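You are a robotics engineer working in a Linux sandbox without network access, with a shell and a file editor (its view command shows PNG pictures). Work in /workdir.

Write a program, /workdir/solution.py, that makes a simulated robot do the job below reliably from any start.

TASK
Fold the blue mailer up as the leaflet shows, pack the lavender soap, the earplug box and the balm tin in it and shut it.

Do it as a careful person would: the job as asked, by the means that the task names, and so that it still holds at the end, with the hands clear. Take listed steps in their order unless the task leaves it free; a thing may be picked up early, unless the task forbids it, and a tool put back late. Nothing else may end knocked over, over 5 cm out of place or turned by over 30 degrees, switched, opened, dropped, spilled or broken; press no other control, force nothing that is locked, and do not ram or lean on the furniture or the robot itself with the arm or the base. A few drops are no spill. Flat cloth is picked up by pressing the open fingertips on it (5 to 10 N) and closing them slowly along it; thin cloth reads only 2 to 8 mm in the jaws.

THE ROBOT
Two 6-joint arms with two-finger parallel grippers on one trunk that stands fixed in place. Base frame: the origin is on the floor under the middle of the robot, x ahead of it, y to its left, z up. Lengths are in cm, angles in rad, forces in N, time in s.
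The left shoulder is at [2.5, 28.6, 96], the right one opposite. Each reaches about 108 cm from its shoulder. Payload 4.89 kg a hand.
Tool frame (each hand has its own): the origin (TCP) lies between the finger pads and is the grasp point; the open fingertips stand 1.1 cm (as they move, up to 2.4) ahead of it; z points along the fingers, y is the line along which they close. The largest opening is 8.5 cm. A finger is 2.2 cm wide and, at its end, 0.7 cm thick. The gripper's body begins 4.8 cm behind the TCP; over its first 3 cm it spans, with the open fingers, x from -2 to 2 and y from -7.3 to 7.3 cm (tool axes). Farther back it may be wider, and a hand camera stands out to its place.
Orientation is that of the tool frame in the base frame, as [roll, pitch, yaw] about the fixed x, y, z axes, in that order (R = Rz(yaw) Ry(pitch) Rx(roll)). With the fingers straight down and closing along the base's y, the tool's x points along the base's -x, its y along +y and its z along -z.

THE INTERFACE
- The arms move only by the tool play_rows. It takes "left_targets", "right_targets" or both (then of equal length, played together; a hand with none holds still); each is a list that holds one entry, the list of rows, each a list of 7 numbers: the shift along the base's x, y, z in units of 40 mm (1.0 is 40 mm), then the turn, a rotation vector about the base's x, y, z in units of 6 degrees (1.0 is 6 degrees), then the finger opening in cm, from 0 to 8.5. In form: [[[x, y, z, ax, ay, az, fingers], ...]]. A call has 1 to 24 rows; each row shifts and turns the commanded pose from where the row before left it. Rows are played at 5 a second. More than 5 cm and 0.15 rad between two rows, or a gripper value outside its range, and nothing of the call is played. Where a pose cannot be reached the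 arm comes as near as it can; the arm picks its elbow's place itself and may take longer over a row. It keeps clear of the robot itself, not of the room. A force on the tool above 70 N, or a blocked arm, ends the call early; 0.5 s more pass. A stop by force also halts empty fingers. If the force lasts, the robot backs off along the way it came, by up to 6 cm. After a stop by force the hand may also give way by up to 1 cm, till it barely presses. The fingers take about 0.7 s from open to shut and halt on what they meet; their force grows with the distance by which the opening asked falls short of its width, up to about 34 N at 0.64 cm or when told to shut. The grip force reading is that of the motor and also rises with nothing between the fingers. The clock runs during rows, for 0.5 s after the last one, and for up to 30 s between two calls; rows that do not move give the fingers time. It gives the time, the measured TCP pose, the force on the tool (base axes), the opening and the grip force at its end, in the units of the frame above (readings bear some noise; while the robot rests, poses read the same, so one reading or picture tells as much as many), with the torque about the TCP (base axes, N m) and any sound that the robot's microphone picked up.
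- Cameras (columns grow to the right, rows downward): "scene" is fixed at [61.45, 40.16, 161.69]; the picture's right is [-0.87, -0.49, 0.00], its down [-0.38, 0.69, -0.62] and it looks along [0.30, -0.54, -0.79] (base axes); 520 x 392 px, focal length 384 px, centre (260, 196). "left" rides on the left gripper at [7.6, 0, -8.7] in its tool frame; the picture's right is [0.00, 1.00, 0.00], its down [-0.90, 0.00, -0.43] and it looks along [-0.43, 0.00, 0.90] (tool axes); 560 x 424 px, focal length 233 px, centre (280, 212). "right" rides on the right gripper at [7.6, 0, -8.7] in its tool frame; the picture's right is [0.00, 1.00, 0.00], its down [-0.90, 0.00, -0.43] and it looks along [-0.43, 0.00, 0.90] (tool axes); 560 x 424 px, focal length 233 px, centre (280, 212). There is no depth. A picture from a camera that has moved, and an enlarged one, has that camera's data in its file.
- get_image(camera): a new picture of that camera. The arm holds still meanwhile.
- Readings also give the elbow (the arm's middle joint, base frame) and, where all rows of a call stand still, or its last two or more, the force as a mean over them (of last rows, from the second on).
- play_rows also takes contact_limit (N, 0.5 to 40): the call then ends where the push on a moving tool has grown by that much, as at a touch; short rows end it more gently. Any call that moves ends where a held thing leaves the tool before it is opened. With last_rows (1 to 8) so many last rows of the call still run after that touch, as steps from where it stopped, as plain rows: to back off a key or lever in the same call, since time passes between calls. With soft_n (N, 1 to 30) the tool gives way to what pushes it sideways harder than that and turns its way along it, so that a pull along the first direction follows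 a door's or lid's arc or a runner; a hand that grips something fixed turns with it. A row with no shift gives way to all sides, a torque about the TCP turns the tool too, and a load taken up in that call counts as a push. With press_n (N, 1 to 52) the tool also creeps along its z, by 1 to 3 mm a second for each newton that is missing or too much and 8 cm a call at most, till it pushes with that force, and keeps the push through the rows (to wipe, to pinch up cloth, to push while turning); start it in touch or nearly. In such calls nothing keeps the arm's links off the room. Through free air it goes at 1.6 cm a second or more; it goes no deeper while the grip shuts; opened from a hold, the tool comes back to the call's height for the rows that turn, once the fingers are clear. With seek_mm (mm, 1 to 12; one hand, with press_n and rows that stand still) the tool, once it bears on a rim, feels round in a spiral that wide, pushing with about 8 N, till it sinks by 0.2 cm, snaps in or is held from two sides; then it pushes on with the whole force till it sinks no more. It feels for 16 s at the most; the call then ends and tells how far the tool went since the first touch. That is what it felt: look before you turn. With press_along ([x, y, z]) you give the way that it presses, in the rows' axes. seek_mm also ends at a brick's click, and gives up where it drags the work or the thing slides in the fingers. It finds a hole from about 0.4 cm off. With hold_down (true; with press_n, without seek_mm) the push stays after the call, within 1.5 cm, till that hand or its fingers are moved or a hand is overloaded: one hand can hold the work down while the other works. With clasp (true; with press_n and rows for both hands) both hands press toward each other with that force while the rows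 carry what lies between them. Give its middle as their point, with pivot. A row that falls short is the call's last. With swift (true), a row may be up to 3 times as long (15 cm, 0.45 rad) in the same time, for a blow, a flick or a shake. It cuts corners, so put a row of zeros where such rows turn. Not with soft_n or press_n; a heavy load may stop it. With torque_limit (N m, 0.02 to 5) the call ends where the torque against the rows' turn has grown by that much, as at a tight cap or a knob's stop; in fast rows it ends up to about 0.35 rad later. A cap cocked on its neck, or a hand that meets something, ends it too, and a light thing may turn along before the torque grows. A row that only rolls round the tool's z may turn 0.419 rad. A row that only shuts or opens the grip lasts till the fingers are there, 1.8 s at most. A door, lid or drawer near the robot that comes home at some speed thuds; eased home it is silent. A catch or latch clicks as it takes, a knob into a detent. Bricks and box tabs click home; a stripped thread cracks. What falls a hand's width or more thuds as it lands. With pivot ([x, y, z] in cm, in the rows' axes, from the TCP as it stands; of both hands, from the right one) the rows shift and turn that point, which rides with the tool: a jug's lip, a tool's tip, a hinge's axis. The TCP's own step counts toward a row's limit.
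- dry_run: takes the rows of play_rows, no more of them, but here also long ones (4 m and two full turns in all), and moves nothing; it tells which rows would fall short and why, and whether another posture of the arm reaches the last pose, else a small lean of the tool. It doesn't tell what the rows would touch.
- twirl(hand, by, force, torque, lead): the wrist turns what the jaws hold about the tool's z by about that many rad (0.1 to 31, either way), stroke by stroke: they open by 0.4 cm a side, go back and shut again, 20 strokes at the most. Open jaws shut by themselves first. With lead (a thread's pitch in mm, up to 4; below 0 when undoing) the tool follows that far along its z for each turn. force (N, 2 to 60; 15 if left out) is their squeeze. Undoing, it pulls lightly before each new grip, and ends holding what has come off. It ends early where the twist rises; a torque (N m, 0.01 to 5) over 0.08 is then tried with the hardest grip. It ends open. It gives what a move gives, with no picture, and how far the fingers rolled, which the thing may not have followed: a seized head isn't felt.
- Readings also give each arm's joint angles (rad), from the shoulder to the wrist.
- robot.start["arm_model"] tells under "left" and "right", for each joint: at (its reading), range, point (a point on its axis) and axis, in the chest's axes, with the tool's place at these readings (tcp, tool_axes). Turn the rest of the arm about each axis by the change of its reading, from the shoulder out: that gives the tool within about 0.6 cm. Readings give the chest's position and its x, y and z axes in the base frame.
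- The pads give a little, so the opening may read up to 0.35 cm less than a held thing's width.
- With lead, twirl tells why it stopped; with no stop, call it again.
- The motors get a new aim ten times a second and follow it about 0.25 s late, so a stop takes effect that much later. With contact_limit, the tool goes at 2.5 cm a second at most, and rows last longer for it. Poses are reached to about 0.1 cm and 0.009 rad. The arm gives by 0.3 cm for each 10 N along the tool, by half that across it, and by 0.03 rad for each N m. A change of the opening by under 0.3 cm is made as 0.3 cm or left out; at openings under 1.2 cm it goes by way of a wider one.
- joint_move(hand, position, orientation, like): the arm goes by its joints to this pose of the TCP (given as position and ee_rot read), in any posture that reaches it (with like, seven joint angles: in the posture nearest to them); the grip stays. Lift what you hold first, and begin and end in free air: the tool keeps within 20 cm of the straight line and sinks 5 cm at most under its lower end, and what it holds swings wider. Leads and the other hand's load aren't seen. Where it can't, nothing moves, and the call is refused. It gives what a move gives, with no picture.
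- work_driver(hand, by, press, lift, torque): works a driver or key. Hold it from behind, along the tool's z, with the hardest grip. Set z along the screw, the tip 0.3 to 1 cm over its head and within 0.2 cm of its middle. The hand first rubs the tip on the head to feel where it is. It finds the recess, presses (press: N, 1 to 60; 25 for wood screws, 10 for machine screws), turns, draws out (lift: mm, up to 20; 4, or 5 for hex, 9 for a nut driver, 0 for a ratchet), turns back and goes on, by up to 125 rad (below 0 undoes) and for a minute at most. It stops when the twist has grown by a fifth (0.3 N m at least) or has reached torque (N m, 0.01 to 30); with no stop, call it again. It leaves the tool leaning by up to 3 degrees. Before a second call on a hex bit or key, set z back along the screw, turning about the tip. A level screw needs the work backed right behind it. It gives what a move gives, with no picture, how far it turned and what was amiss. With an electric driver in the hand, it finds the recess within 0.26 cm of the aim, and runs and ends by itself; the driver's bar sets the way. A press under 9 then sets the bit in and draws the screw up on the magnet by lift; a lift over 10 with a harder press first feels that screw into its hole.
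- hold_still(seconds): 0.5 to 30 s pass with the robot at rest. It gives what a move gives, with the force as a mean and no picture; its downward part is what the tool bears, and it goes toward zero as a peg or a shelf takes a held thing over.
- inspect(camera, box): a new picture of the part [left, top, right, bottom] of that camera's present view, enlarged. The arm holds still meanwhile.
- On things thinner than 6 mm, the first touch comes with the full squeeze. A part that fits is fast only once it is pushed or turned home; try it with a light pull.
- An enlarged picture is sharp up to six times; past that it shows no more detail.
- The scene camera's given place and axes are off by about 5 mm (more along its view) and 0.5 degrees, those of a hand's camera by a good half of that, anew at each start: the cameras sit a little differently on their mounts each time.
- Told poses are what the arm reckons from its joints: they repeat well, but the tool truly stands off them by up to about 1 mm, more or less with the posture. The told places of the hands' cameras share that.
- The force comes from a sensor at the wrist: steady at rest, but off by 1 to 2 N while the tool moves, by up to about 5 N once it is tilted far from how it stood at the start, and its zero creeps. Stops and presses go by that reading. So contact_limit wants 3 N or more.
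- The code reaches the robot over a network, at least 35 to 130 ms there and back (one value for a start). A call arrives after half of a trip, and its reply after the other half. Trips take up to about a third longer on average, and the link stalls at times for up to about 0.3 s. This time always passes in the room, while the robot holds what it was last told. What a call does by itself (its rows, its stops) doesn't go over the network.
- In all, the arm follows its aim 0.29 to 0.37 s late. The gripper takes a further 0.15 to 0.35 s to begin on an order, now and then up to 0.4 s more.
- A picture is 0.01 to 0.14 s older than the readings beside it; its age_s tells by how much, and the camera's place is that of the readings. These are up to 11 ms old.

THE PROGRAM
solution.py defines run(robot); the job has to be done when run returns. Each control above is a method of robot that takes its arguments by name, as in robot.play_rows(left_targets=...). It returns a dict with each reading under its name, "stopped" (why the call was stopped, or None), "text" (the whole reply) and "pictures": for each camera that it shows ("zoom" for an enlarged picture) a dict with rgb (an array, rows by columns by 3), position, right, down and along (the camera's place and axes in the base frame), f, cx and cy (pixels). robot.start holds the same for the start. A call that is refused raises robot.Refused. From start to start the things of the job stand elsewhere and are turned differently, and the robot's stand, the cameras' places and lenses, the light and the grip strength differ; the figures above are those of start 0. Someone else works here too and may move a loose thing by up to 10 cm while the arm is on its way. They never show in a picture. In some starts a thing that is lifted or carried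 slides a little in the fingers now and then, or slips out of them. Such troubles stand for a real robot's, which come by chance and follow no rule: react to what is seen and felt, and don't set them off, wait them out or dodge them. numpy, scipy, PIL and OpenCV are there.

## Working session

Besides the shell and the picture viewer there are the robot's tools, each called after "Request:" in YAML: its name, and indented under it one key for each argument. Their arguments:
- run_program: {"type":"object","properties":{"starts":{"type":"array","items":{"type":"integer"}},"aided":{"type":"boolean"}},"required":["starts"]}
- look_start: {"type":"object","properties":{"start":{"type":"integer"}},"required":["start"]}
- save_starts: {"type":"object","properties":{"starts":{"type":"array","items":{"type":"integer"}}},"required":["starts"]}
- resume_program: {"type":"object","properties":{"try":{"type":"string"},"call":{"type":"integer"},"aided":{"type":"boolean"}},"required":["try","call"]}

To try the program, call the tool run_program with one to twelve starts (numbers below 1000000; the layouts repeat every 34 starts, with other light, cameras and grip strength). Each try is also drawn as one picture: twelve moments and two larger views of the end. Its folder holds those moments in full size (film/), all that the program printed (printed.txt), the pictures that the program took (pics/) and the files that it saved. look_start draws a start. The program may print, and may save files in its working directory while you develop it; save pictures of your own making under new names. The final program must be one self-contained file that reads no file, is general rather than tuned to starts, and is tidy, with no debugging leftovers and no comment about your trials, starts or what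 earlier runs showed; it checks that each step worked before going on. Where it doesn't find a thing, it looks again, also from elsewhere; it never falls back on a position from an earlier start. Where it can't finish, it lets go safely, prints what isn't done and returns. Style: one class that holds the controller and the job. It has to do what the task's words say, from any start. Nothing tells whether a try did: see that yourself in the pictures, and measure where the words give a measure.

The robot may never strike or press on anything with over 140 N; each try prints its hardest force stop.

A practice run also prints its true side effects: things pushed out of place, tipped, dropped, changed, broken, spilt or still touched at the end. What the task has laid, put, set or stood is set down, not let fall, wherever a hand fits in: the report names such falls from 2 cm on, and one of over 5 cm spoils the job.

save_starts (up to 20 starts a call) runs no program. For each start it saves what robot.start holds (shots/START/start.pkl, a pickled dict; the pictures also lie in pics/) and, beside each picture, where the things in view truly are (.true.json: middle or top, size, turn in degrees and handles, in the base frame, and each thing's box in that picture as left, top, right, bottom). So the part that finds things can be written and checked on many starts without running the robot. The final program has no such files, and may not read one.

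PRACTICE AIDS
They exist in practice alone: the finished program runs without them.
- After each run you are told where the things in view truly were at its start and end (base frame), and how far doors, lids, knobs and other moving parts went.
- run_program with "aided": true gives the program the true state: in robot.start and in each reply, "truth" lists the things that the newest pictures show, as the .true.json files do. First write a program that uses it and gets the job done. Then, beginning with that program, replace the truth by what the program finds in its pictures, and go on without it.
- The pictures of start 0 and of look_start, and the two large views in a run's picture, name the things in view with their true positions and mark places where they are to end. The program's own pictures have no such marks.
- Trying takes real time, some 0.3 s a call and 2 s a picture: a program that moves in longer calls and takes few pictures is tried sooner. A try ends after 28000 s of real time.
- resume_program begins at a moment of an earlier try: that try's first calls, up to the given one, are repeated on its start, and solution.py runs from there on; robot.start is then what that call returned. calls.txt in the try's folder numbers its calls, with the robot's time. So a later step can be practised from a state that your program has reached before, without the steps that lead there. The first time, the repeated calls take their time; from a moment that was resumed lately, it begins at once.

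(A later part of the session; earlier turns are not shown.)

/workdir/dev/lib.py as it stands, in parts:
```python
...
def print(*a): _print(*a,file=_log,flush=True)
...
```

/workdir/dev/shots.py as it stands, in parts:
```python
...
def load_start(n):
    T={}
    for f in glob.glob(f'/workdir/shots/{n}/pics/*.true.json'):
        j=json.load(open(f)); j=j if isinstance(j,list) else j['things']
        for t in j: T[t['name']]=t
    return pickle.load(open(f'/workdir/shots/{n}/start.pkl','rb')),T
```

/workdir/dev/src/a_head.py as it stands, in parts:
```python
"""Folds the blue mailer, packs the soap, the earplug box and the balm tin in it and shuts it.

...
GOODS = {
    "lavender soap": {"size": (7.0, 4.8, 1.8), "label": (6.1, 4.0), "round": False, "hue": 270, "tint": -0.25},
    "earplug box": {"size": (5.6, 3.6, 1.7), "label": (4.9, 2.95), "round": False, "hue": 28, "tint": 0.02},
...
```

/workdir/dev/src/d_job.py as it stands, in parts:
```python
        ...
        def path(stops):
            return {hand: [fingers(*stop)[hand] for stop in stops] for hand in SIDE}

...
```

```bash
cd /workdir && cat dev/src/d_job.py
```

```text
    # ----- Bringing the blank to the table's edge -----

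    def survey(self):
        """Finds the blank, the table's edge and the goods, and learns how the hands' cameras sit."""
        self.place = vec(78, -10, 0)
        self.search([self.picture(camera) for camera in ("scene", *SIDE)], 44, 180)
        square = (*self.place[:2], 0)
        slanting = {hand: self.tips((-3, k * 14, 25), (-8, k * 20), -k * 90, place=square) for hand, k in SIDE.items()}
        pictures = self.pictures_from(slanting) + self.pictures_from(self.over_table(33))
        pictures += self.pictures_from({hand: self.lookout(hand) for hand in SIDE})
        self.search(pictures, 12, 24)
        if self.fit(pictures, calibrate=True) < 0.7:
            raise RuntimeError("the blank isn't seen")
        pictures = [self.mounted(picture, self.mounts) for picture in pictures]
        self.find_edge(pictures[-2:])
        for name in GOODS:
            self.goods[name] = self.find_good(name, pictures)
            if self.goods[name] is None:
                self.hunt(name)
                self.look()

    def free_place(self, inset, outline, room=()):
        """Gives a place that far in from the table's edge, as well between the arms as the goods allow.

        The outline keeps off their mats on the way there, and the room for the hands does at the end."""
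        goods = np.array([good[:2] for good in self.goods.values()])

        def clearance(place, points):
            points = place[:2] + np.reshape(points, (-1, 2)) @ turned(place[2] * UP)[:2, :2].T
            return np.linalg.norm(points[:, None] - goods[None], axis=2).min(initial=99)

        def cost(place):
            path = [self.place + (place - self.place) * share for share in span(0, 1.1, 8)]
            least = min(clearance(place, room), *(clearance(on_way, outline) for on_way in path))
            return 20 * max(0, MAT_RADIUS - least) + abs(place[1] + 4) + 0.5 * abs(place[1] - self.place[1])

        return min((vec(self.edge + inset, y, 0) for y in np.arange(-34, 4.1)), key=cost)

    def slide_to_edge(self):
        """Drags the blank under two fingertips till its front overhangs the table's edge."""
        def fingers(height, place):
            unturn = turned(-place[2] * UP)
            return {hand: self.tips((2, 12 * k, height), face=UP, rotation=unturn @ orient((-10, 20 * k)), place=place)
                    for hand, k in SIDE.items()}

        def path(stops):
            return {hand: [fingers(*stop)[hand] for stop in stops] for hand in SIDE}

        room = [(9, 21), (9, -21), (22, -17), (29, -17), (29, -10)]
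        goal = self.free_place(FOLDING_INSET, RIMS[:, 1:3], room)
        for _ in range(6):
            way = goal - self.place
            if np.all(np.abs(way) < (0.35, 1.5, 1.5)):
                return
            end = self.place + 1.17 * way  # the fingertips creep over the card
            self.move(path([(8, self.place)]))
            self.confirm(SIDE)
            self.move(path([(1.2, self.place)]))
            self.move(path([(-0.25, self.place)]), 0.5)
            self.move(path([(-0.25, self.place + (end - self.place) * share) for share in span(0, 1, 10)]), 2.5)
            self.move(path([(6, end)]))
            self.place = goal
            self.look()
        raise RuntimeError("the blank doesn't follow the fingers")

    # ----- Folding the tray -----

    def raise_back_wall(self):
        """The left hand tips the blank over the edge, so that the right one gets under the lid and lifts it."""
        def holder(u, height):
            return self.tips((u, 0, height), (-54, 0), opening=OPEN, face=UP)

        def slider(v, height):
            return self.tips((26, v, height), (0, -52), -90, face=UP)

        def lifter(angle, aside=0):
            def between(*values):
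                return np.interp(angle, [60, 100, 118, 128], values)

            face, radius, v = vec(sind(angle), 0, -cosd(angle)), between(20, 20, 11, 6.3), between(4.8, 4.2, 2, 1)
            point = vec(5.15 + radius * cosd(angle), -v - aside, 0.15 + radius * sind(angle)) + 0.15 * face
            lean = between(0, 8, 20, 20), -between(52, 45, 15, 10)
            return self.tips(point, lean, -90, face=face, rim=(vec(0, -1, 0), 6.8 - v))

        start = self.angles["back wall"] - 12
        if start < 5:
            self.slide_to_edge()
            self.move({"left": [holder(-9.7, 8)], "right": [slider(-11, 8)]})
            self.confirm(SIDE)
            self.move({"left": [holder(-9.7, 1.2)], "right": [slider(-10, 0.4)]})
            self.move({"left": [holder(-9.7, -1.1)]}, 0.6)
            self.move({"right": [slider(-5.6, 0.4)]}, 1.5)
            self.move({"left": [holder(-9.7, 1.5), holder(0.3, 1.5)]}, 2)
            start = 12
        else:
            self.move({"left": [holder(-6, 10), holder(0.3, 1.5)], "right": [lifter(start, 12), lifter(start)]})
        self.bear_down("left", holder(0.3, -0.9))
        self.move({"right": [lifter(angle) for angle in np.r_[span(start, 100, 12), span(100, 141, 14)]]}, 2.5)
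        self.note("back wall over")
        self.wait(5)
        self.move({"right": [lifter(angle) for angle in (128, 118, 109, 100, 90, 80, 70, 60)] + [lifter(58, 12)]}, 4)
        self.move({"left": [holder(0, 4), holder(-6, 14)]})
        self.angles["back wall"] = 77
        self.look(loose=["back wall", "lid"])
        self.expect("back wall", 62, 100)

    def base_holder(self, height, u=0.0, lean=8):
        """Gives the pose in which the right hand holds the base and its side down with open fingers."""
        return self.tips((u, -8, height), (-lean, 0), opening=OPEN, face=UP)

    def raise_front_wall(self):
        """The left hand hooks under the overhanging front wall while the right one holds the base down."""
        def hook(angle):
            radius = np.interp(angle, [0, 55, 135], [7.1, 5.8, 6.3])
            out, face = vec(-cosd(angle), 0, sind(angle)), vec(-sind(angle), 0, -cosd(angle))
            lean = np.interp(angle, [0, 90, 135], [-38, -45, -25]), 20
            return self.tips(vec(-5.15, 3, 0.15) + radius * out + 0.15 * face, lean, face=face, rim=(out, 7.7 - radius))

        self.move({"right": [self.base_holder(14, -1, 0), self.base_holder(8, -1, 0)],
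                   "left": [self.tips((-14, 10, 14), (-25, 20))]})
        self.confirm(SIDE)
        self.move({"right": [self.base_holder(1.5, 1.7, 0)]})
        self.move({"left": [self.tips((-14.8, 3, height), (-36, 20)) for height in (3, -3.2)]})
        self.bear_down("right", self.base_holder(-0.9, 1.7, 0))
        self.move({"left": [hook(angle) for angle in np.r_[-12, span(-12, 132, 18), span(132, 141, 4)]]}, 1.5)
        self.note("front wall over")
        self.wait(5)
        self.move({"left": [hook(angle) for angle in span(141, 60, 6)] + [self.tips((-14, 10, 14), (-25, 20))]}, 3)
        self.move({"right": [self.base_holder(1.5, 1.7, 0), self.base_holder(14, -1, 0)]})
        self.angles["front wall"] = 78
        self.look(loose=["front wall"])
        self.expect("front wall", 62, 100)

    def fold_ears(self, hand):
        """Sweeps the front and the back ear on the hand's side right round, so that they stay across."""
        k = SIDE[hand]

        def beside(u, v, height):
            return self.tips((u, k * v, height), (0, k * 54))

        def pusher(angle):
            out, inward = vec(0, k, 0), vec(-end * sind(wall), 0, 0)
            face = sind(angle) * out - cosd(angle) * inward
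            point = vec(end * (5.15 + 1.3 * cosd(wall)), k * 8.05, 1.4) + 3.4 * (cosd(angle) * out + sind(angle) * inward)
            swing = np.interp(angle, [80, 150], [0, 12])
            return self.tips(point + 0.15 * face, 54 * vec(-end * sind(swing), k * cosd(swing)), k * end * swing, face=face)

        for name, end in (("front", -1), ("back", 1)):
            wall = self.angles[f"{name} wall"]
            self.move({hand: [beside(end * 9.5, 17, 9), beside(end * 9.5, 12.5, 2), pusher(-20)]})
            self.move({hand: [pusher(angle) for angle in span(-20, 172, 16)]}, 1)
            self.note("ear over")
            self.wait(4)
            self.move({hand: [pusher(angle) for angle in span(172, 90, 5)] + [beside(0, 12, 2), beside(0, 18, 8)]}, 2)
            self.angles[f"{hand} {name} ear"] = 100

    def nudge_walls_in(self, hand):
        """Pushes the front and the back wall upright, to leave them as steep as their creases will hold."""
        k = SIDE[hand]

        def front(angle):
            point = (-5.3 - 6.3 * cosd(angle), k * 3, 6.3 * sind(angle))
            return self.tips(point, (-35, k * 25), face=(-sind(angle), 0, -cosd(angle)))

        def back(angle):
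            point = (5.3 + 22.3 * cosd(angle), k * 4, 22.3 * sind(angle))
            return self.tips(point, (5, k * 45), face=(sind(angle), 0, -cosd(angle)))

        self.move({hand: [self.tips((-11, k * 16, 12), (-20, k * 30)), front(50)]})
        self.move({hand: [front(angle) for angle in (70, 85, 93)]}, 1)
        self.move({hand: [front(70), self.tips((-8, k * 16, 14), (-20, k * 30)), self.tips((2, k * 18, 24), (0, k * 45)),
                          self.tips((17, k * 14, 22), (5, k * 45)), back(58)]})
        self.move({hand: [back(angle) for angle in (70, 85, 96)]}, 2)
        self.move({hand: [back(72), self.tips((12, k * 16, 24), (5, k * 45)), self.tips((-2, k * 20, 20), (-10, k * 30))]})

    def ear_holder(self, height, opening=0.0, v=8.05):
        """Gives the pose in which the left hand has the tips of both left ears between its fingers."""
        return self.tips((0.1, v, height), (-8, 0), opening=opening)

    def raise_side(self, hand):
        """Hooks under the overhanging corner of a side and lifts it, ending with the jaws astride it."""
        k = SIDE[hand]

        def hook(angle):
            u, face = np.interp(angle, [60, 90], [-4.5, -3]), vec(0, k * sind(angle), -cosd(angle))
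            point = vec(u, k * (8.3 + 6.3 * cosd(angle)), 0.15 + 6.3 * sind(angle)) + 0.15 * face
            lean = np.interp(angle, [30, 90], [-40, -30]), k * np.interp(angle, [0, 90], [20, 35])
            return self.tips(point, lean, face=face, rim=(vec(-1, 0, 0), u + 5.3))

        self.move({hand: [self.tips((-8, k * 18, 14), (-25, k * 20)), self.tips((-7.5, k * 16, 6), (-30, k * 20)),
                          self.tips((-7.3, k * 14.5, -3), (-38, k * 20))]})
        self.move({hand: [hook(angle) for angle in np.r_[-6, span(-6, 15, 4), span(15, 92, 10)]]}, 1.5)
        self.note("side up")
        self.move({hand: [self.inner_pad(hand, (-1, k * 9.9, 12.6), (-5, k * lean), opening)
                          for opening, lean in ((0, 20), (3.5, 8), (7, 0))]}, 2)

    def roll_in(self, hand):
        """Rolls a raised side's inner wall down over the ears and squeezes it till its tab clicks home."""
        def jaws(v, height, opening):
            return self.inner_pad(hand, (-1, SIDE[hand] * v, height), (-5, 0), opening)

        def roller(angle):
            v = 8 - 4.7 * sind(angle) + np.interp(angle, [0, 90, 110, 120, 180], [1.6, 0.4, 0, 0, -0.45])
            return jaws(v, 8 + 4.7 * cosd(angle) + 0.3 * sind(angle), np.interp(angle, [90, 120, 150], [7, 5.3, 3.3]))

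        def astride(height, opening):
            return jaws(8.47 - max(opening, 0.9), height, opening)

        self.move({hand: [roller(angle) for angle in span(0, 150, 18)]}, 1)
        self.note("rolled")
        closing = [(3, 3.3), (2, 3), (1.6, 2.5), (1.6, 2), (1.6, 1.5), (1.6, 1)]
        heard = self.move({hand: [astride(*stop) for stop in closing for _ in range(3)]}, 1)
        for _ in range(4):
            self.note("astride")
            heard += self.move({hand: [astride(1.6, 1.3)] * 3 + [astride(0.4, 1.3)]}, 0.4)
            self.note("seated")
            heard += self.move({hand: [astride(0.4, 0.3)] * 5})
            self.note("squeezed")
            if "click" in heard:
                self.locked.add(hand)
                self.angles.update({f"{hand} {name}": 90 for name in
                                    ("front ear", "back ear", "outer wall", "wall top", "inner wall")})
                return
        raise RuntimeError(f"the {hand} tab doesn't click")

    def lock_right_side(self):
        """The left hand folds its ears and holds the walls upright by them while the right side is closed."""
        self.move({"right": [self.base_holder(14), self.base_holder(9)]})
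        self.confirm(["right"])
        self.move({"right": [self.base_holder(1.5)]})
        self.bear_down("right", self.base_holder(-0.9))
        self.fold_ears("left")
        self.nudge_walls_in("left")
        self.move({"left": [self.ear_holder(height, 4, 7.8) for height in (13, 4, 1.4)]}, 3)
        self.note("round ears")
        self.move({"left": [self.ear_holder(1.4, opening) for opening in (2.5, 1.5)]})
        if not 0.15 < self.grip("left", 0) < 0.8:
            raise RuntimeError("the left ears aren't across")
        self.move({"left": [self.ear_holder(-0.4)]}, 0.3)
        self.note("drawn down")
        self.move({"right": [self.base_holder(3), self.base_holder(14)]})
        self.angles.update({"front wall": 90, "back wall": 90, "left front ear": 90, "left back ear": 90})
        self.look(["right"], ["front wall", "back wall"])
        self.fold_ears("right")
        self.raise_side("right")
        self.move({"left": [self.ear_holder(0.7)]}, 0.3)
        self.note("eased")
        self.roll_in("right")

    def lock_left_side(self):
        self.grip("left", 3)
        self.move({"left": [self.ear_holder(12, 3)]}, 3)
        self.look(["left"])
        self.raise_side("left")
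        self.roll_in("left")

    def move_tray_back(self):
        """Carries the tray away from the edge by both its side walls."""
        def both(height, opening):
            return {hand: [self.tips((-1, 8 * k, height), (-8, 0), opening=opening)] for hand, k in SIDE.items()}

        for hand in SIDE:
            self.grip(hand, 3)
        self.move(both(4, 3), 2)
        self.move({hand: path * 5 for hand, path in both(4, 0).items()})
        self.note("both")
        self.move(both(4.5, 0), 1)
        outline = list(itertools.product((-5, 0, 5), (-8, 0, 8)))
        self.place = self.free_place(PACKING_INSET, outline, 1.7 * np.array(outline))
        self.move(both(4.5, 0), 1.5)
        self.move(both(3.9, 0), 0.5)
        self.move({hand: path * 5 for hand, path in both(3.9, 3).items()})
        self.move(both(13, 3))
        self.look()

    # ----- Packing -----

    def reach_for(self, name):
        """Gives the hand that takes one of the goods and its rotation, which leans as it will in the tray."""
        x, y, yaw = self.goods[name]
        yaws = np.arange(-60, 61, 15) if GOODS[name]["round"] else (yaw, wrap(yaw + 180))
        for hand in sorted(SIDE, key=lambda hand: SIDE[hand] * (self.place[1] - y)):
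            for yaw in sorted(yaws, key=abs):
                rotation = turned(yaw * UP) @ orient((-10, 0))
                if all(arm_posture(hand, vec(x, y, self.table + z), rotation)["easy"] for z in (2, 18)):
                    return hand, rotation
        raise RuntimeError(f"the {name} is out of reach")

    def holds(self, hand):
        return self.reading[f"{hand}_grip_force"] > 8

    def pick(self, name):
        """Takes one of the goods across its width and lifts it; gives the hand."""
        _, width, _ = GOODS[name]["size"]
        wide = width + 2.4

        def over(height, opening, ahead=0):
            tip = vec(*self.goods[name][:2], self.table + height) - ahead * unit(rotation[:, 0] * (1, 1, 0))
            return tip - rotation[:, 2] * finger_reach(opening), rotation, opening

        for _ in range(4):
            hand, rotation = self.reach_for(name)
            for pose in (over(16, OPEN), over(6, wide)):
                seen = self.find_good(name, self.pictures_from({hand: pose}))
                self.note(f"{name} seen {seen}")
                still = seen is not None and np.all(np.abs(wrap(seen - self.goods[name], 180)[:2]) < 1.2)
                if seen is not None:
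                    self.goods[name] = seen
                if not still:
                    break
            else:
                break
            self.move({hand: [(vec(*pose[0][:2], self.table + 20), rotation, OPEN)]})
            if seen is None:
                self.hunt(name)
            self.move({hand: [self.lookout(hand)] for hand in SIDE})
        else:
            raise RuntimeError(f"the {name} doesn't stay in view")
        self.move({hand: [over(3.2, wide)]}, 2)
        self.move({hand: [over(-0.4, wide)]}, 0.35, touch=4)
        position = self.pose(hand)[0]
        ground = (position + rotation[:, 2] * finger_reach(wide))[2] - self.table
        self.note(f"ground {ground:.2f}")
        if ground > 1.7:
            raise RuntimeError(f"a finger met something beside the {name}")
        self.move({hand: [(*over(ground + 0.4, width)[:2], wide)]}, 1)
        if abs(self.grip(hand, width - 0.4) - width) > 0.45 or not self.holds(hand):
            raise RuntimeError(f"the {name} isn't between the fingers")
        self.note("gripped")
        self.move({hand: [(*over(13, width)[:2], width - 0.4)]}, 2.5)
        return hand

    def pack(self, name):
        """Lays one of the goods in the middle of the tray, on those before it: the hand fits in nowhere else."""
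        _, width, height = GOODS[name]["size"]
        floor = CARD + sum(GOODS[below]["size"][2] for below in self.packed)
        hand = self.pick(name)

        def inside(z, opening=width - 0.4, u=0.3, v=0):
            return (*self.tips((u, SIDE[hand] * v, z), (-10, 0), opening=width)[:2], opening)

        def carry(path, step):
            if self.holds(hand):
                self.move({hand: path}, step)
            if not self.holds(hand):
                raise RuntimeError(f"the {name} has slipped out")

        carry([inside(13, u=-3, v=16), inside(13, u=-1)], 3)
        self.confirm([hand])
        carry([inside(9.5), inside(floor + 1.8)], 2.5)
        self.move({hand: [inside(floor - 0.6)]}, 0.25, touch=3)
        self.note("down")
        self.grip(hand, width + 0.7)
        self.move({hand: [inside(9.5, width + 0.7), inside(13, width + 0.7, u=-1)]}, 3)
        seen = self.find_good(name, self.pictures_from({hand: self.tips((-2, 0, 19), (-5, 0), opening=OPEN)}), floor + height)
        self.note(f"in box {seen}")
        self.packed.append(name)
        self.move({hand: [inside(19, OPEN, u=-5, v=20)]})
        self.look()

    # ----- Shutting -----

    def wall_holder(self, hand, back, opening):
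        return self.tips(vec(-1.8, SIDE[hand] * 8, 6) + back * vec(-sind(35), 0, cosd(35)), (-35, 0), opening=opening)

    def take_wall(self, hand):
        """Holds the tray by the top of a side wall, from the front, clear of the lid's wings."""
        self.move({hand: [self.tips((-8, SIDE[hand] * 16, 16), (-30, 0), opening=3), self.wall_holder(hand, 6, 3)]})
        self.confirm([hand])
        self.move({hand: [self.wall_holder(hand, 0, 3)]}, 2)
        if not 0.6 < self.grip(hand, 0) < 1.4:
            raise RuntimeError(f"the {hand} wall isn't between the fingers")
        position, rotation, _ = self.aim[hand]
        self.move({hand: [(position - 0.25 * UP, rotation, 0)]})

    def leave_wall(self, hand):
        self.grip(hand, 3)
        self.move({hand: [self.wall_holder(hand, 6, 3), self.tips((-8, SIDE[hand] * 20, 16), (-20, SIDE[hand] * 20))]}, 3)

    def crease_flap(self):
        """The left hand turns the flap forward in its fingers and then pushes it farther down."""
        hinge = vec(5.15, 0, 17.85)

        def pinch(angle, opening, back=0):
            along, left = vec(-sind(angle), 0, cosd(angle)), vec(0, 1, 0)
            z, x = -(cosd(60) * along + sind(60) * left), sind(60) * along - cosd(60) * left
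            point = hinge + 4 * along + 4 * left - back * z
            return self.tips(point, opening=opening, rotation=np.column_stack([x, np.cross(z, x), z]))

        def pusher(angle):
            face, radius = vec(cosd(angle), 0, sind(angle)), np.interp(angle, [50, 135], [6, 5.3])
            point = hinge + radius * vec(-sind(angle), 0, cosd(angle)) + vec(0, 1.5, 0) + 0.15 * face
            return self.tips(point, (np.interp(angle, [60, 135], [0, -20]), 25), face=face)

        self.take_wall("right")
        self.move({"left": [pinch(0, 4, 14), pinch(0, 4, 6), pinch(0, 4)]}, 3)
        if self.grip("left", 0) < 0.15:
            raise RuntimeError("the flap isn't between the fingers")
        self.move({"left": [pinch(angle, 0) for angle in span(0, 82, 12)]})
        self.note("flap turned")
        self.wait(2)
        self.move({"left": [pinch(angle, 0) for angle in span(82, 52, 4)]})
        self.grip("left", 3)
        self.move({"left": [pinch(52, 3, 7), self.tips((-1, 12, 27), (0, 35), 20), self.tips((1, 1.5, 26), (0, 25))]}, 3)
        self.move({"left": [pusher(40)]}, 3)
        self.move({"left": [pusher(angle) for angle in span(40, 132, 14)]}, 1)
        self.note("flap over")
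        self.wait(3)
        self.move({"left": [pusher(angle) for angle in span(132, 60, 5)] + [self.tips((-2, 16, 24), (0, 45))]}, 3)
        self.angles["flap"] = 72
        self.look(["left"], ["flap", "lid"])
        self.expect("flap", 55, 100)

    def crease_wing(self, hand):
        k = SIDE[hand]

        def beside(u, v):
            return self.tips((u, k * v, 13.5), (0, k * 63))

        def pusher(angle):
            face = vec(cosd(angle), k * sind(angle), 0)
            point = vec(5.15, k * 7.3, 13.2) + 5.2 * vec(-sind(angle), k * cosd(angle), 0) + 0.15 * face
            return self.tips(point, (0, k * 63), face=face)

        if hand == "right":
            self.take_wall("left")
            self.leave_wall("right")
        self.move({hand: [beside(0, 19), beside(8.5, 17), pusher(-15)]})
        self.move({hand: [pusher(angle) for angle in span(-15, 160, 18)]}, 1.5)
        self.note("wing over")
        self.wait(3)
        self.move({hand: [pusher(angle) for angle in span(160, 75, 6)] + [beside(-1, 16)]}, 2)
        self.angles[f"{hand} wing"] = 86
        self.look([hand], [f"{hand} wing"])
        self.expect(f"{hand} wing", 75, 115)

    def shut(self):
        """The right hand lowers the lid and steers the flap in behind the front wall; the left one steadies."""
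        hinge = vec(5.15, 0, 7.9)

        def along(angle):
            return vec(-sind(angle), 0, cosd(angle))

        def outside(angle):
            return vec(cosd(angle), 0, sind(angle))

        def steadier(height, out=0):
            return self.inner_pad("left", (-1, 8.15 + out, height), (0, 54), 2.5)

        def on_lid(lid, radius=7.5, off=0, lean=8):
            return self.tips(hinge + radius * along(lid) + (0.15 + off) * outside(lid), (lean, -8), face=outside(lid))

        def on_flap(lid, flap, radius=4.5, off=0):
            point = hinge + 9.95 * along(lid) + radius * along(lid + flap) + (0.15 + off) * outside(lid + flap)
            return self.tips(point, (-15, -8), face=outside(lid + flap))

        self.leave_wall("left")
        self.look()
        self.move({"left": [steadier(10.5, 6)], "right": [self.tips((-2, -18, 26), (0, -20))]})
        self.confirm(["left"])
        self.move({"left": [steadier(9.2)]}, 3)
        self.bear_down("left", steadier(7.0))
        self.move({"right": [on_lid(0, 16, 1.5), on_lid(0, 7.5, 1.5)]})
        self.push("right", [on_lid(lid) for lid in span(0, 79, 14)])
        self.note("lid over")
        self.wait(3)
        self.move({"right": [on_lid(lid) for lid in span(79, 45, 5)]
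                   + [on_lid(45, 9, 4), on_flap(50, 68, off=5), on_flap(50, 68, off=2)]}, 2)
        self.note("creased")
        steering = [(50, 68), (47, 80), (44, 92), (41, 105), (41, 118), (47, 118), (53, 118), (58, 118)]
        self.push("right", [on_flap(*angles) for angles in steering])
        self.note("steered")
        self.move({"right": [on_flap(58, 108), on_flap(56, 95), on_flap(56, 95, -2, 2), on_lid(56, 8, 3), on_lid(56, 8, 1)]},
                  1.5)
        self.note("tucked")
        self.push("right", [on_lid(lid, 8, lean=4) for lid in span(56, 89, 8)])
        self.push("right", [on_lid(90, 8, off, 2) for off in (0, -0.2, -0.4)], limit=25)
        self.note("pressed")
        self.wait(5)
        self.move({"right": [on_lid(90, 8, 6, 2)]}, 1)
        self.move({"left": [steadier(9.2), steadier(12, 6)], "right": [self.tips((-5, -20, 20), (0, -20))]})
        self.angles.update({"lid": 90, "flap": 90, "left wing": 90, "right wing": 90})
        self.look(loose=["lid"])
        self.expect("lid", 84, 98)

    def bear_down(self, hand, pose):
        """Lowers a hand onto the card to hold it down."""
        free = self.press(hand)
        self.move({hand: [pose]}, 0.5)
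        self.note("held")
        if self.press(hand) - free < 4:
            raise RuntimeError(f"the {hand} hand finds nothing to hold down")

    def expect(self, panel, least, most):
        if not least <= self.angles[panel] <= most:
            raise RuntimeError(f"the {panel} stands at {self.angles[panel]:.0f} degrees")

    def confirm(self, hands):
        for hand in hands:
            self.picture(hand)

    def steps(self):
        return [self.survey, self.raise_back_wall, self.raise_front_wall, self.lock_right_side, self.lock_left_side,
                self.move_tray_back, *(lambda name=name: self.pack(name) for name in GOODS), self.crease_flap,
                lambda: self.crease_wing("left"), lambda: self.crease_wing("right"), self.shut]
```

```bash
cd /workdir && cat dev/wrap.py dev/mk2.sh dev/reach.py dev/fake2.py dev/off.py dev/p.sh dev/t.py dev/shots.py; ls; ls runs | tail -20; ls shots | head -50
```

```text
# ================= dev only =================
import pickle as _pickle, time as _time
np.set_printoptions(precision=2, suppress=True, linewidth=200)
_log=open('log.txt','w')
def log(*a): print(*a,file=_log,flush=True)
TN={'lid wing':'wing','tuck flap':'flap','lid flap':'flap'}
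def short(n): return ''.join(w[0] for w in n.split()).upper()+('g' if 'wing' in n else '')
class Dev(MailerJob):
    def __init__(s,robot):
        super().__init__(robot); s.truth={}; s.n=0; s.shots=[]; s.take(robot.start); s.loud=False
    def take(s,r):
        for t in r.get('truth') or []:
            n=t['name'].replace('blue mailer ','')
            for a,b in TN.items(): n=n.replace(a,b)
            s.truth[n]=t
    def call(s,control,**k):
        r=super().call(control,**k); s.n+=1; s.take(r)
        ex=' | '.join(l for l in r['text'].split('\n') if l.startswith('heard'))
        if r.get('stopped') or ex: log(f'   #{s.n}',str(r.get('stopped'))[:90],ex)
        if control=='get_image':
            p=dict(r['pictures'][k['camera']])
            _pickle.dump(dict(camera=k['camera'],shot=p,reading={a:b for a,b in s.reading.items() if a not in('pictures','text','truth','arm_model')},edge=s.edge,goods=dict(s.goods),truth=dict(s.truth),place=s.place,angles=dict(s.angles),mounts=s.mounts),open(f'shot{s.n:03d}.pkl','wb'))
        return r
    def true_place(s):
        m=s.truth['blue mailer']; return vec(*m['centre'][:2],wrap(m['yaw']+90))
    def true_angles(s): return {n:s.truth[n]['now'] if n in s.truth and 'now' in s.truth[n] else 0. for n in PANELS}
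    def note(s,tag=''):
        f=lambda h:'%.0f %.0f %.0f w%.2f'%(*s.reading[h+'_ft_force'],s.width(h))
        T=''
        if 'blue mailer' in s.truth:
            T=' '.join(f'{short(n)}={a:.0f}' for n,a in s.true_angles().items() if abs(a)>2.5)+' | d %.1f %.1f %.0f'%tuple(s.true_place()-s.place)
        log(f'#{s.n} t={s.reading["t"]:.0f}',tag,'|',T,'| L',f('left'),'R',f('right'))
#!/bin/bash
cd /workdir; cat dev/src/[a-d]_*.py dev/wrap.py - > solution.py
"""whole job against a robot that only follows the rows: reach, table, hand gap, goods clearance"""
import sys,os; sys.path.insert(0,'/workdir/dev')
os.makedirs('/tmp/fk',exist_ok=True); os.chdir('/tmp/fk')
from fake2 import *
import solution as S, traceback
class T(S.Dev):
    def picture(s,c): return None
    def search(s,*a):
        if not hasattr(s,'found'): s.place=s.true_place(); s.found=1
    def fit(s,*a,**k): return 1
    def scan(s,*a): pass
    def mounted(s,p,m): return p
    def confirm(s,h): pass
    def note(s,*a): pass
    def call(s,c,**k): return S.MailerJob.call(s,c,**k)
    def find_edge(s,p): s.edge=s.E
    def find_good(s,name,*a,**k):
        t=s.truth[name]; return S.vec(*t['centre'][:2],S.wrap(t['yaw'],180))
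    def holds(s,h): return True
    def bear_down(s,h,p): s.move({h:[p]},0.5)
    def grip(s,h,o):
        super().grip(h,o); return 0.7 if o==0 else o+0.4
    def move(s,*a,**k): return super().move(*a,**k)+'click'
    def check_clear(s,poses):
        where=[f.name+':'+str(f.lineno) for f in traceback.extract_stack() if f.filename.endswith('solution.py')][-2]
        try: super().check_clear(poses)
        except RuntimeError as e: s.err.setdefault((where,str(e)),0)
        if any(f.name=='pack' for f in traceback.extract_stack()): return
        for h,p in poses.items():
            C=S.arm_spheres(h,p)
            for n,g in s.goods.items():
                if n in s.packed: continue
                d=np.hypot(np.maximum(np.linalg.norm(C[:,:2]-g[:2],axis=1)-np.hypot(*S.GOODS[n]['size'][:2])/2,0),np.maximum(C[:,2]-76.7,0))-C[:,3]
                if d.min()<0.5: s.err.setdefault((where,'near '+n),0)
    def free_place(s,inset,*a):
        g=super().free_place(inset,*a)
        if inset>5: s.info+=' pack %.0f'%g[1]; return g
        G=np.array([q[:2] for q in s.goods.values()])
        cl=lambda p:np.linalg.norm((p[:2]+S.RIMS[:,1:3]@S.turned(p[2]*S.UP)[:2,:2].T)[:,None]-G[None],axis=2).min()
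        s.info='start %s goal %s clear %.1f -> %.1f'%(s.place,g,cl(s.place),min(cl(s.place+(g-s.place)*t) for t in np.linspace(0.1,1.1,11)))
        return g
EDGE=json.load(open('/workdir/dev/edges.json')) if os.path.exists('/workdir/dev/edges.json') else {}
for n in map(int,sys.argv[1:] or range(34)):
    for E in ([EDGE[str(n)]] if str(n) in EDGE else (57,62)):
        s=T(Fake(n)); s.E=E; s.err={}
        for step in s.steps():
            try: step()
            except RuntimeError as e: s.err['raised',str(e)]=0
        print(n,E,s.info,'t=%.0f'%s.reading['t'],[f'{a} {b}' for a,b in s.err],flush=True)
"""a robot that only follows the rows"""
import sys,pickle,json,numpy as np,os,glob
from scipy.spatial.transform import Rotation as Rot
sys.path.insert(0,'/workdir'); sys.path.insert(0,'/workdir/dev')
from shots import load_start
class Fake:
    class Refused(Exception): pass
    def __init__(f,n):
        f.start,f.T=load_start(n); f.s=dict(f.start); f.s['text']=''; f.s['stopped']=None
        f.s['truth']=f.start['truth']=list(f.T.values())
    def play_rows(f,**k):
        for h in('left','right'):
            rows=k.get(h+'_targets',[[]])[0]
            assert len(rows)<=24
            for r in rows:
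                assert np.linalg.norm(r[:3])*4<=5 and np.radians(np.linalg.norm(r[3:6])*6)<=0.15 and 0<=r[6]<=8.5,r
                f.s[h+'_position']=np.array(f.s[h+'_position'])+4*np.array(r[:3])
                f.s[h+'_ee_rot']=(Rot.from_rotvec(np.radians(6*np.array(r[3:6])))*Rot.from_euler('xyz',f.s[h+'_ee_rot'])).as_euler('xyz'); f.s[h+'_gripper_width']=r[6]
            n=len(rows) or locals().get('n',0)
        f.s['t']+=0.6+0.2*max(len(k.get(h+'_targets',[[]])[0]) for h in('left','right'))
        return dict(f.s)
    def hold_still(f,seconds): f.s['t']+=seconds; return dict(f.s)
    def get_image(f,camera): return dict(f.s,pictures=f.start['pictures'])
if __name__=='__main__':
    os.makedirs('/tmp/fk',exist_ok=True); os.chdir('/tmp/fk')
    import solution as S
    for n in map(int,sys.argv[1:]):
        try: S.run(Fake(n))
        except RuntimeError as e: print(n,'ERR',e)
    print(open('log.txt').read())
"""offline use of the vision on saved shots"""
import sys,os,glob,pickle; sys.path.insert(0,'/workdir'); sys.path.insert(0,'/workdir/dev')
os.makedirs('/tmp/fk',exist_ok=True); os.chdir('/tmp/fk')
import numpy as np, cv2, solution as S
from solution import *
class Stub:
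    def __init__(r,d): r.start=dict(d['reading']); r.d=d
    def get_image(r,camera): return dict(r.d['reading'],pictures={camera:r.d['shot']},text='')
class Off(S.Dev):
    call=S.MailerJob.call
def shots(run): return {int(f[-7:-4]):pickle.load(open(f,'rb')) for f in sorted(glob.glob(f'/workdir/runs/{run}/shot*.pkl'))}
def job(d):
    s=Off(Stub(d)); s.truth=d['truth']; s.place=d['place'].copy(); s.angles=dict(d['angles']); s.mounts=d['mounts']
    for k in ('edge','goods'):
        if k in d: setattr(s,k,d[k])
    return s
def pic(s,d):
    s.robot=Stub(d); return s.picture(d['camera'])
def draw(s,p,reach=3,scale=1):
    fr=panel_frames(s.place,s.table,s.angles.values()); p=s.mounted(p,s.mounts)
    im=np.uint8(p['rgb'][:,:,::-1]*(0.6+0.4*p['free'][...,None])).copy()
    im=cv2.resize(im,None,fx=scale,fy=scale,interpolation=cv2.INTER_CUBIC)
    px=(project(p,panel_points(fr,CORNERS,p['position']))+.5)*scale-.5
    for i in range(len(PANELS)): cv2.polylines(im,[np.int32(np.clip(px[CORNERS[:,0]==i],-9e3,9e3)*8)],True,(0,255,255),1,cv2.LINE_AA,3)
    r,q,n,due=s.match_rims(p,fr,reach)
    for a in (q+.5)*scale-.5: cv2.circle(im,tuple(np.int32(a*8)),12,(0,0,255),-1,cv2.LINE_AA,3)
    cv2.putText(im,f'{len(r)}/{due}',(5,20),0,0.7,(0,0,255),2)
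    return im
def sheet(ims,cols,out='/workdir/view/a.png'):
    ims=list(ims)
    while len(ims)%cols: ims.append(0*ims[0])
    cv2.imwrite(out,np.vstack([np.hstack(ims[i:i+cols]) for i in range(0,len(ims),cols)]))
#!/bin/bash
d=$(ls -d /workdir/runs/* | sort -t/ -k4 -n | tail -1); cat $(find $d -name log.txt)
import sys,glob; sys.path.insert(0,'/workdir/dev')
from util import *
# usage: t.py run|last pattern cols scale [from to]
runs=sorted(glob.glob('/workdir/runs/*'),key=lambda p:int(p.split('/')[-1].split('_')[0]))
run=runs[-1] if sys.argv[1]=='last' else glob.glob(f'/workdir/runs/{sys.argv[1]}*')[0]
ps=sorted(set(p for pat in sys.argv[2].split(',') for p in glob.glob(f'{run}/pics/*{pat}*.png')))
ps=[p for p in ps if '/000_' not in p]
if len(sys.argv)>5: ps=ps[int(sys.argv[5]):int(sys.argv[6])]
sc=float(sys.argv[4])
tile(ps,'/workdir/view/a.png',int(sys.argv[3]),int(560*sc),int(424*sc)); print(run,len(ps))
import json,glob,pickle,numpy as np
def load_start(n):
    T={}
    for f in glob.glob(f'/workdir/shots/{n}/pics/*.true.json'):
        j=json.load(open(f)); j=j if isinstance(j,list) else j['things']
        for t in j: T[t['name']]=t
    return pickle.load(open(f'/workdir/shots/{n}/start.pkl','rb')),T
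dev
pics
runs
shots
solution.py
start0
view
019_start20
020_start20
021_start20
022_start20
023_start20
024_start20
025_start20
026_start20
027_start20
028_start20
029_start20
030_start20
031_start0
031_start11
031_start12
031_start21
031_start28
031_start29
031_start3
031_start9
0
1
10
11
12
13
14
15
16
17
18
19
2
20
21
22
23
24
25
26
27
28
29
3
30
31
32
33
4
5
6
7
8
9
```

View /workdir/start0/pics/000_scene.png

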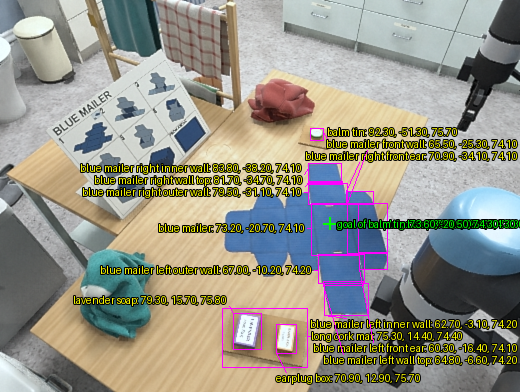

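```bash
cd /workdir && cat dev/edges.json; python3 - <<'E'
import sys; sys.path.insert(0,'dev')
from shots import *
for n in range(34):
    st,T=load_start(n)
    m=T['blue mailer']
    print(n,'M %.0f %.0f %.0f'%(*m['centre'][:2],(m['yaw']+90+180)%360-180),' | '.join('%s %.0f %.0f y%.0f %s'%(k.replace('lavender ','').replace(' box',''),*t['centre'][:2],t.get('yaw',0),'x'.join('%.0f'%v for v in t.get('size',[])[:2]) if k not in('lavender soap','earplug box','balm tin') else '') for k,t in T.items() if not k.startswith('blue mailer')))
E
```

```text
{"0": 62, "1": 57, "2": 57, "3": 57, "4": 57, "5": 57, "6": 57, "7": 62, "8": 62, "9": 62, "10": 57, "11": 57, "12": 62, "13": 57, "14": 57, "15": 62, "16": 62, "17": 57, "18": 57, "19": 57, "20": 57, "21": 62, "22": 62, "23": 62, "24": 62, "25": 57, "26": 62, "27": 57, "28": 57, "29": 57, "30": 57, "31": 57, "32": 62, "33": 62}0 M 73 -21 31 soap 79 16 y108  | earplug 71 13 y108  | balm tin 92 -51 y12  | long cork mat 75 14 y-162 18x10
1 M 72 -6 -8 soap 77 31 y96  | earplug 69 30 y96  | balm tin 87 -30 y-105  | long cork mat 73 30 y-174 18x10 | small cork mat 87 -30 y-15 9x10
2 M 72 -12 6 soap 85 29 y154  | earplug 81 21 y154  | balm tin 71 -44 y177  | small cork mat 71 -44 y-93 9x10 | long cork mat 83 26 y-116 18x10
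3 M 75 -8 15 soap 66 20 y-73  | earplug 74 23 y-73  | balm tin 79 -50 y-36  | long cork mat 70 22 y17 18x10 | small cork mat 79 -50 y54 9x10
4 M 73 -2 9 soap 78 28 y64  | earplug 70 32 y64  | balm tin 86 -36 y-44  | long cork mat 74 30 y154 18x10
5 M 72 -4 22 soap 75 28 y26  | earplug 72 36 y26  | balm tin 80 -38 y48  | long cork mat 73 31 y116 18x10 | small cork mat 80 -38 y138 9x10
6 M 74 2 -34 soap 77 29 y84  | earplug 68 30 y84  | balm tin 70 -40 y-35  | small cork mat 70 -40 y55 9x10 | long cork mat 73 30 y174 18x10
7 M 72 -20 25 soap 92 12 y-166  | earplug 94 4 y-166  | balm tin 87 -51 y51 
8 M 72 -20 11 soap 81 20 y143  | earplug 76 12 y143  | balm tin 92 -50 y2  | long cork mat 79 16 y-127 18x10
9 M 75 -15 12 soap 85 16 y88  | earplug 76 16 y88  | balm tin 84 -56 y-18  | long cork mat 81 16 y178 18x10 | small cork mat 84 -56 y72 9x10
10 M 75 -12 -44 soap 71 26 y176  | earplug 70 17 y176  | balm tin 86 -50 y73  | long cork mat 71 22 y-94 18x10 | small cork mat 86 -50 y163 9x10
11 M 72 -37 49 soap 74 -6 y-17  | earplug 77 3 y-17  | balm tin 74 -71 y-139 
12 M 74 -15 30 soap 86 19 y135  | earplug 80 13 y135  | balm tin 80 -54 y134  | small cork mat 80 -54 y-136 9x10 | long cork mat 83 16 y-135 18x10
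13 M 73 0 -23 soap 69 31 y-102  | earplug 78 30 y-102  | balm tin 78 -42 y-164  | small cork mat 78 -42 y-74 9x10 | long cork mat 73 30 y-12 18x10
14 M 71 -6 -3 soap 80 28 y-24  | earplug 83 36 y-24  | balm tin 82 -37 y-130  | small cork mat 82 -37 y-40 9x10
15 M 76 -19 -40 soap 80 12 y-24  | earplug 83 20 y-24  | balm tin 81 -52 y-34  | long cork mat 81 16 y66 18x10 | small cork mat 81 -52 y56 9x10
16 M 74 -20 -35 soap 88 15 y-161  | earplug 91 7 y-161  | balm tin 90 -56 y-76  | small cork mat 90 -56 y14 9x10
17 M 75 -6 16 soap 82 26 y-94  | earplug 91 26 y-94  | balm tin 80 -40 y-55  | small cork mat 80 -40 y35 9x10
18 M 70 -8 -1 soap 73 30 y-165  | earplug 75 22 y-165  | balm tin 75 -44 y133  | small cork mat 75 -44 y-137 9x10 | long cork mat 74 26 y-75 18x10
19 M 73 -3 -15 soap 80 28 y51  | earplug 74 33 y51  | balm tin 81 -41 y92  | long cork mat 77 30 y141 18x10
20 M 74 -2 2 soap 71 29 y-73  | earplug 80 31 y-73  | balm tin 69 -37 y-158  | long cork mat 76 30 y17 18x10 | small cork mat 69 -37 y-68 9x10
21 M 72 -20 12 soap 93 19 y120  | earplug 85 14 y120  | balm tin 80 -53 y-45  | small cork mat 80 -53 y45 9x10
22 M 74 -19 8 soap 81 12 y-72  | earplug 90 15 y-72  | balm tin 86 -53 y-106  | small cork mat 86 -53 y-16 9x10
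23 M 76 -14 -25 soap 74 19 y170  | earplug 72 10 y170  | balm tin 75 -54 y-11  | long cork mat 73 15 y-100 18x10 | small cork mat 75 -54 y79 9x10
24 M 73 -19 15 soap 82 12 y-41  | earplug 87 19 y-41  | balm tin 92 -54 y-69  | long cork mat 84 16 y49 18x10
25 M 74 -4 6 soap 86 18 y-16  | earplug 88 27 y-16  | balm tin 82 -42 y162  | long cork mat 87 22 y74 18x10
26 M 74 -19 -18 soap 90 15 y71  | earplug 82 18 y71  | balm tin 85 -56 y52  | long cork mat 86 16 y161 18x10
27 M 74 -6 1 soap 89 25 y172  | earplug 88 17 y172  | balm tin 68 -42 y63  | small cork mat 68 -42 y153 9x10
28 M 76 -5 -28 soap 74 30 y-108  | earplug 83 28 y-108  | balm tin 81 -36 y-40  | long cork mat 78 29 y-18 18x10 | small cork mat 81 -36 y50 9x10
29 M 70 -35 -21 soap 86 -8 y-30  | earplug 90 -1 y-30  | balm tin 72 -71 y76  | small cork mat 72 -71 y166 9x10
30 M 75 -6 -22 soap 76 26 y-4  | earplug 77 35 y-4  | balm tin 71 -39 y-36  | small cork mat 71 -39 y54 9x10
31 M 74 1 18 soap 78 27 y-85  | earplug 87 28 y-85  | balm tin 75 -42 y153  | long cork mat 82 28 y5 18x10
32 M 72 -19 -4 soap 86 18 y117  | earplug 79 14 y117  | balm tin 92 -49 y-24 
33 M 74 -22 14 soap 95 9 y71  | earplug 86 12 y71  | balm tin 89 -54 y-133  | small cork mat 89 -54 y-43 9x10
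```

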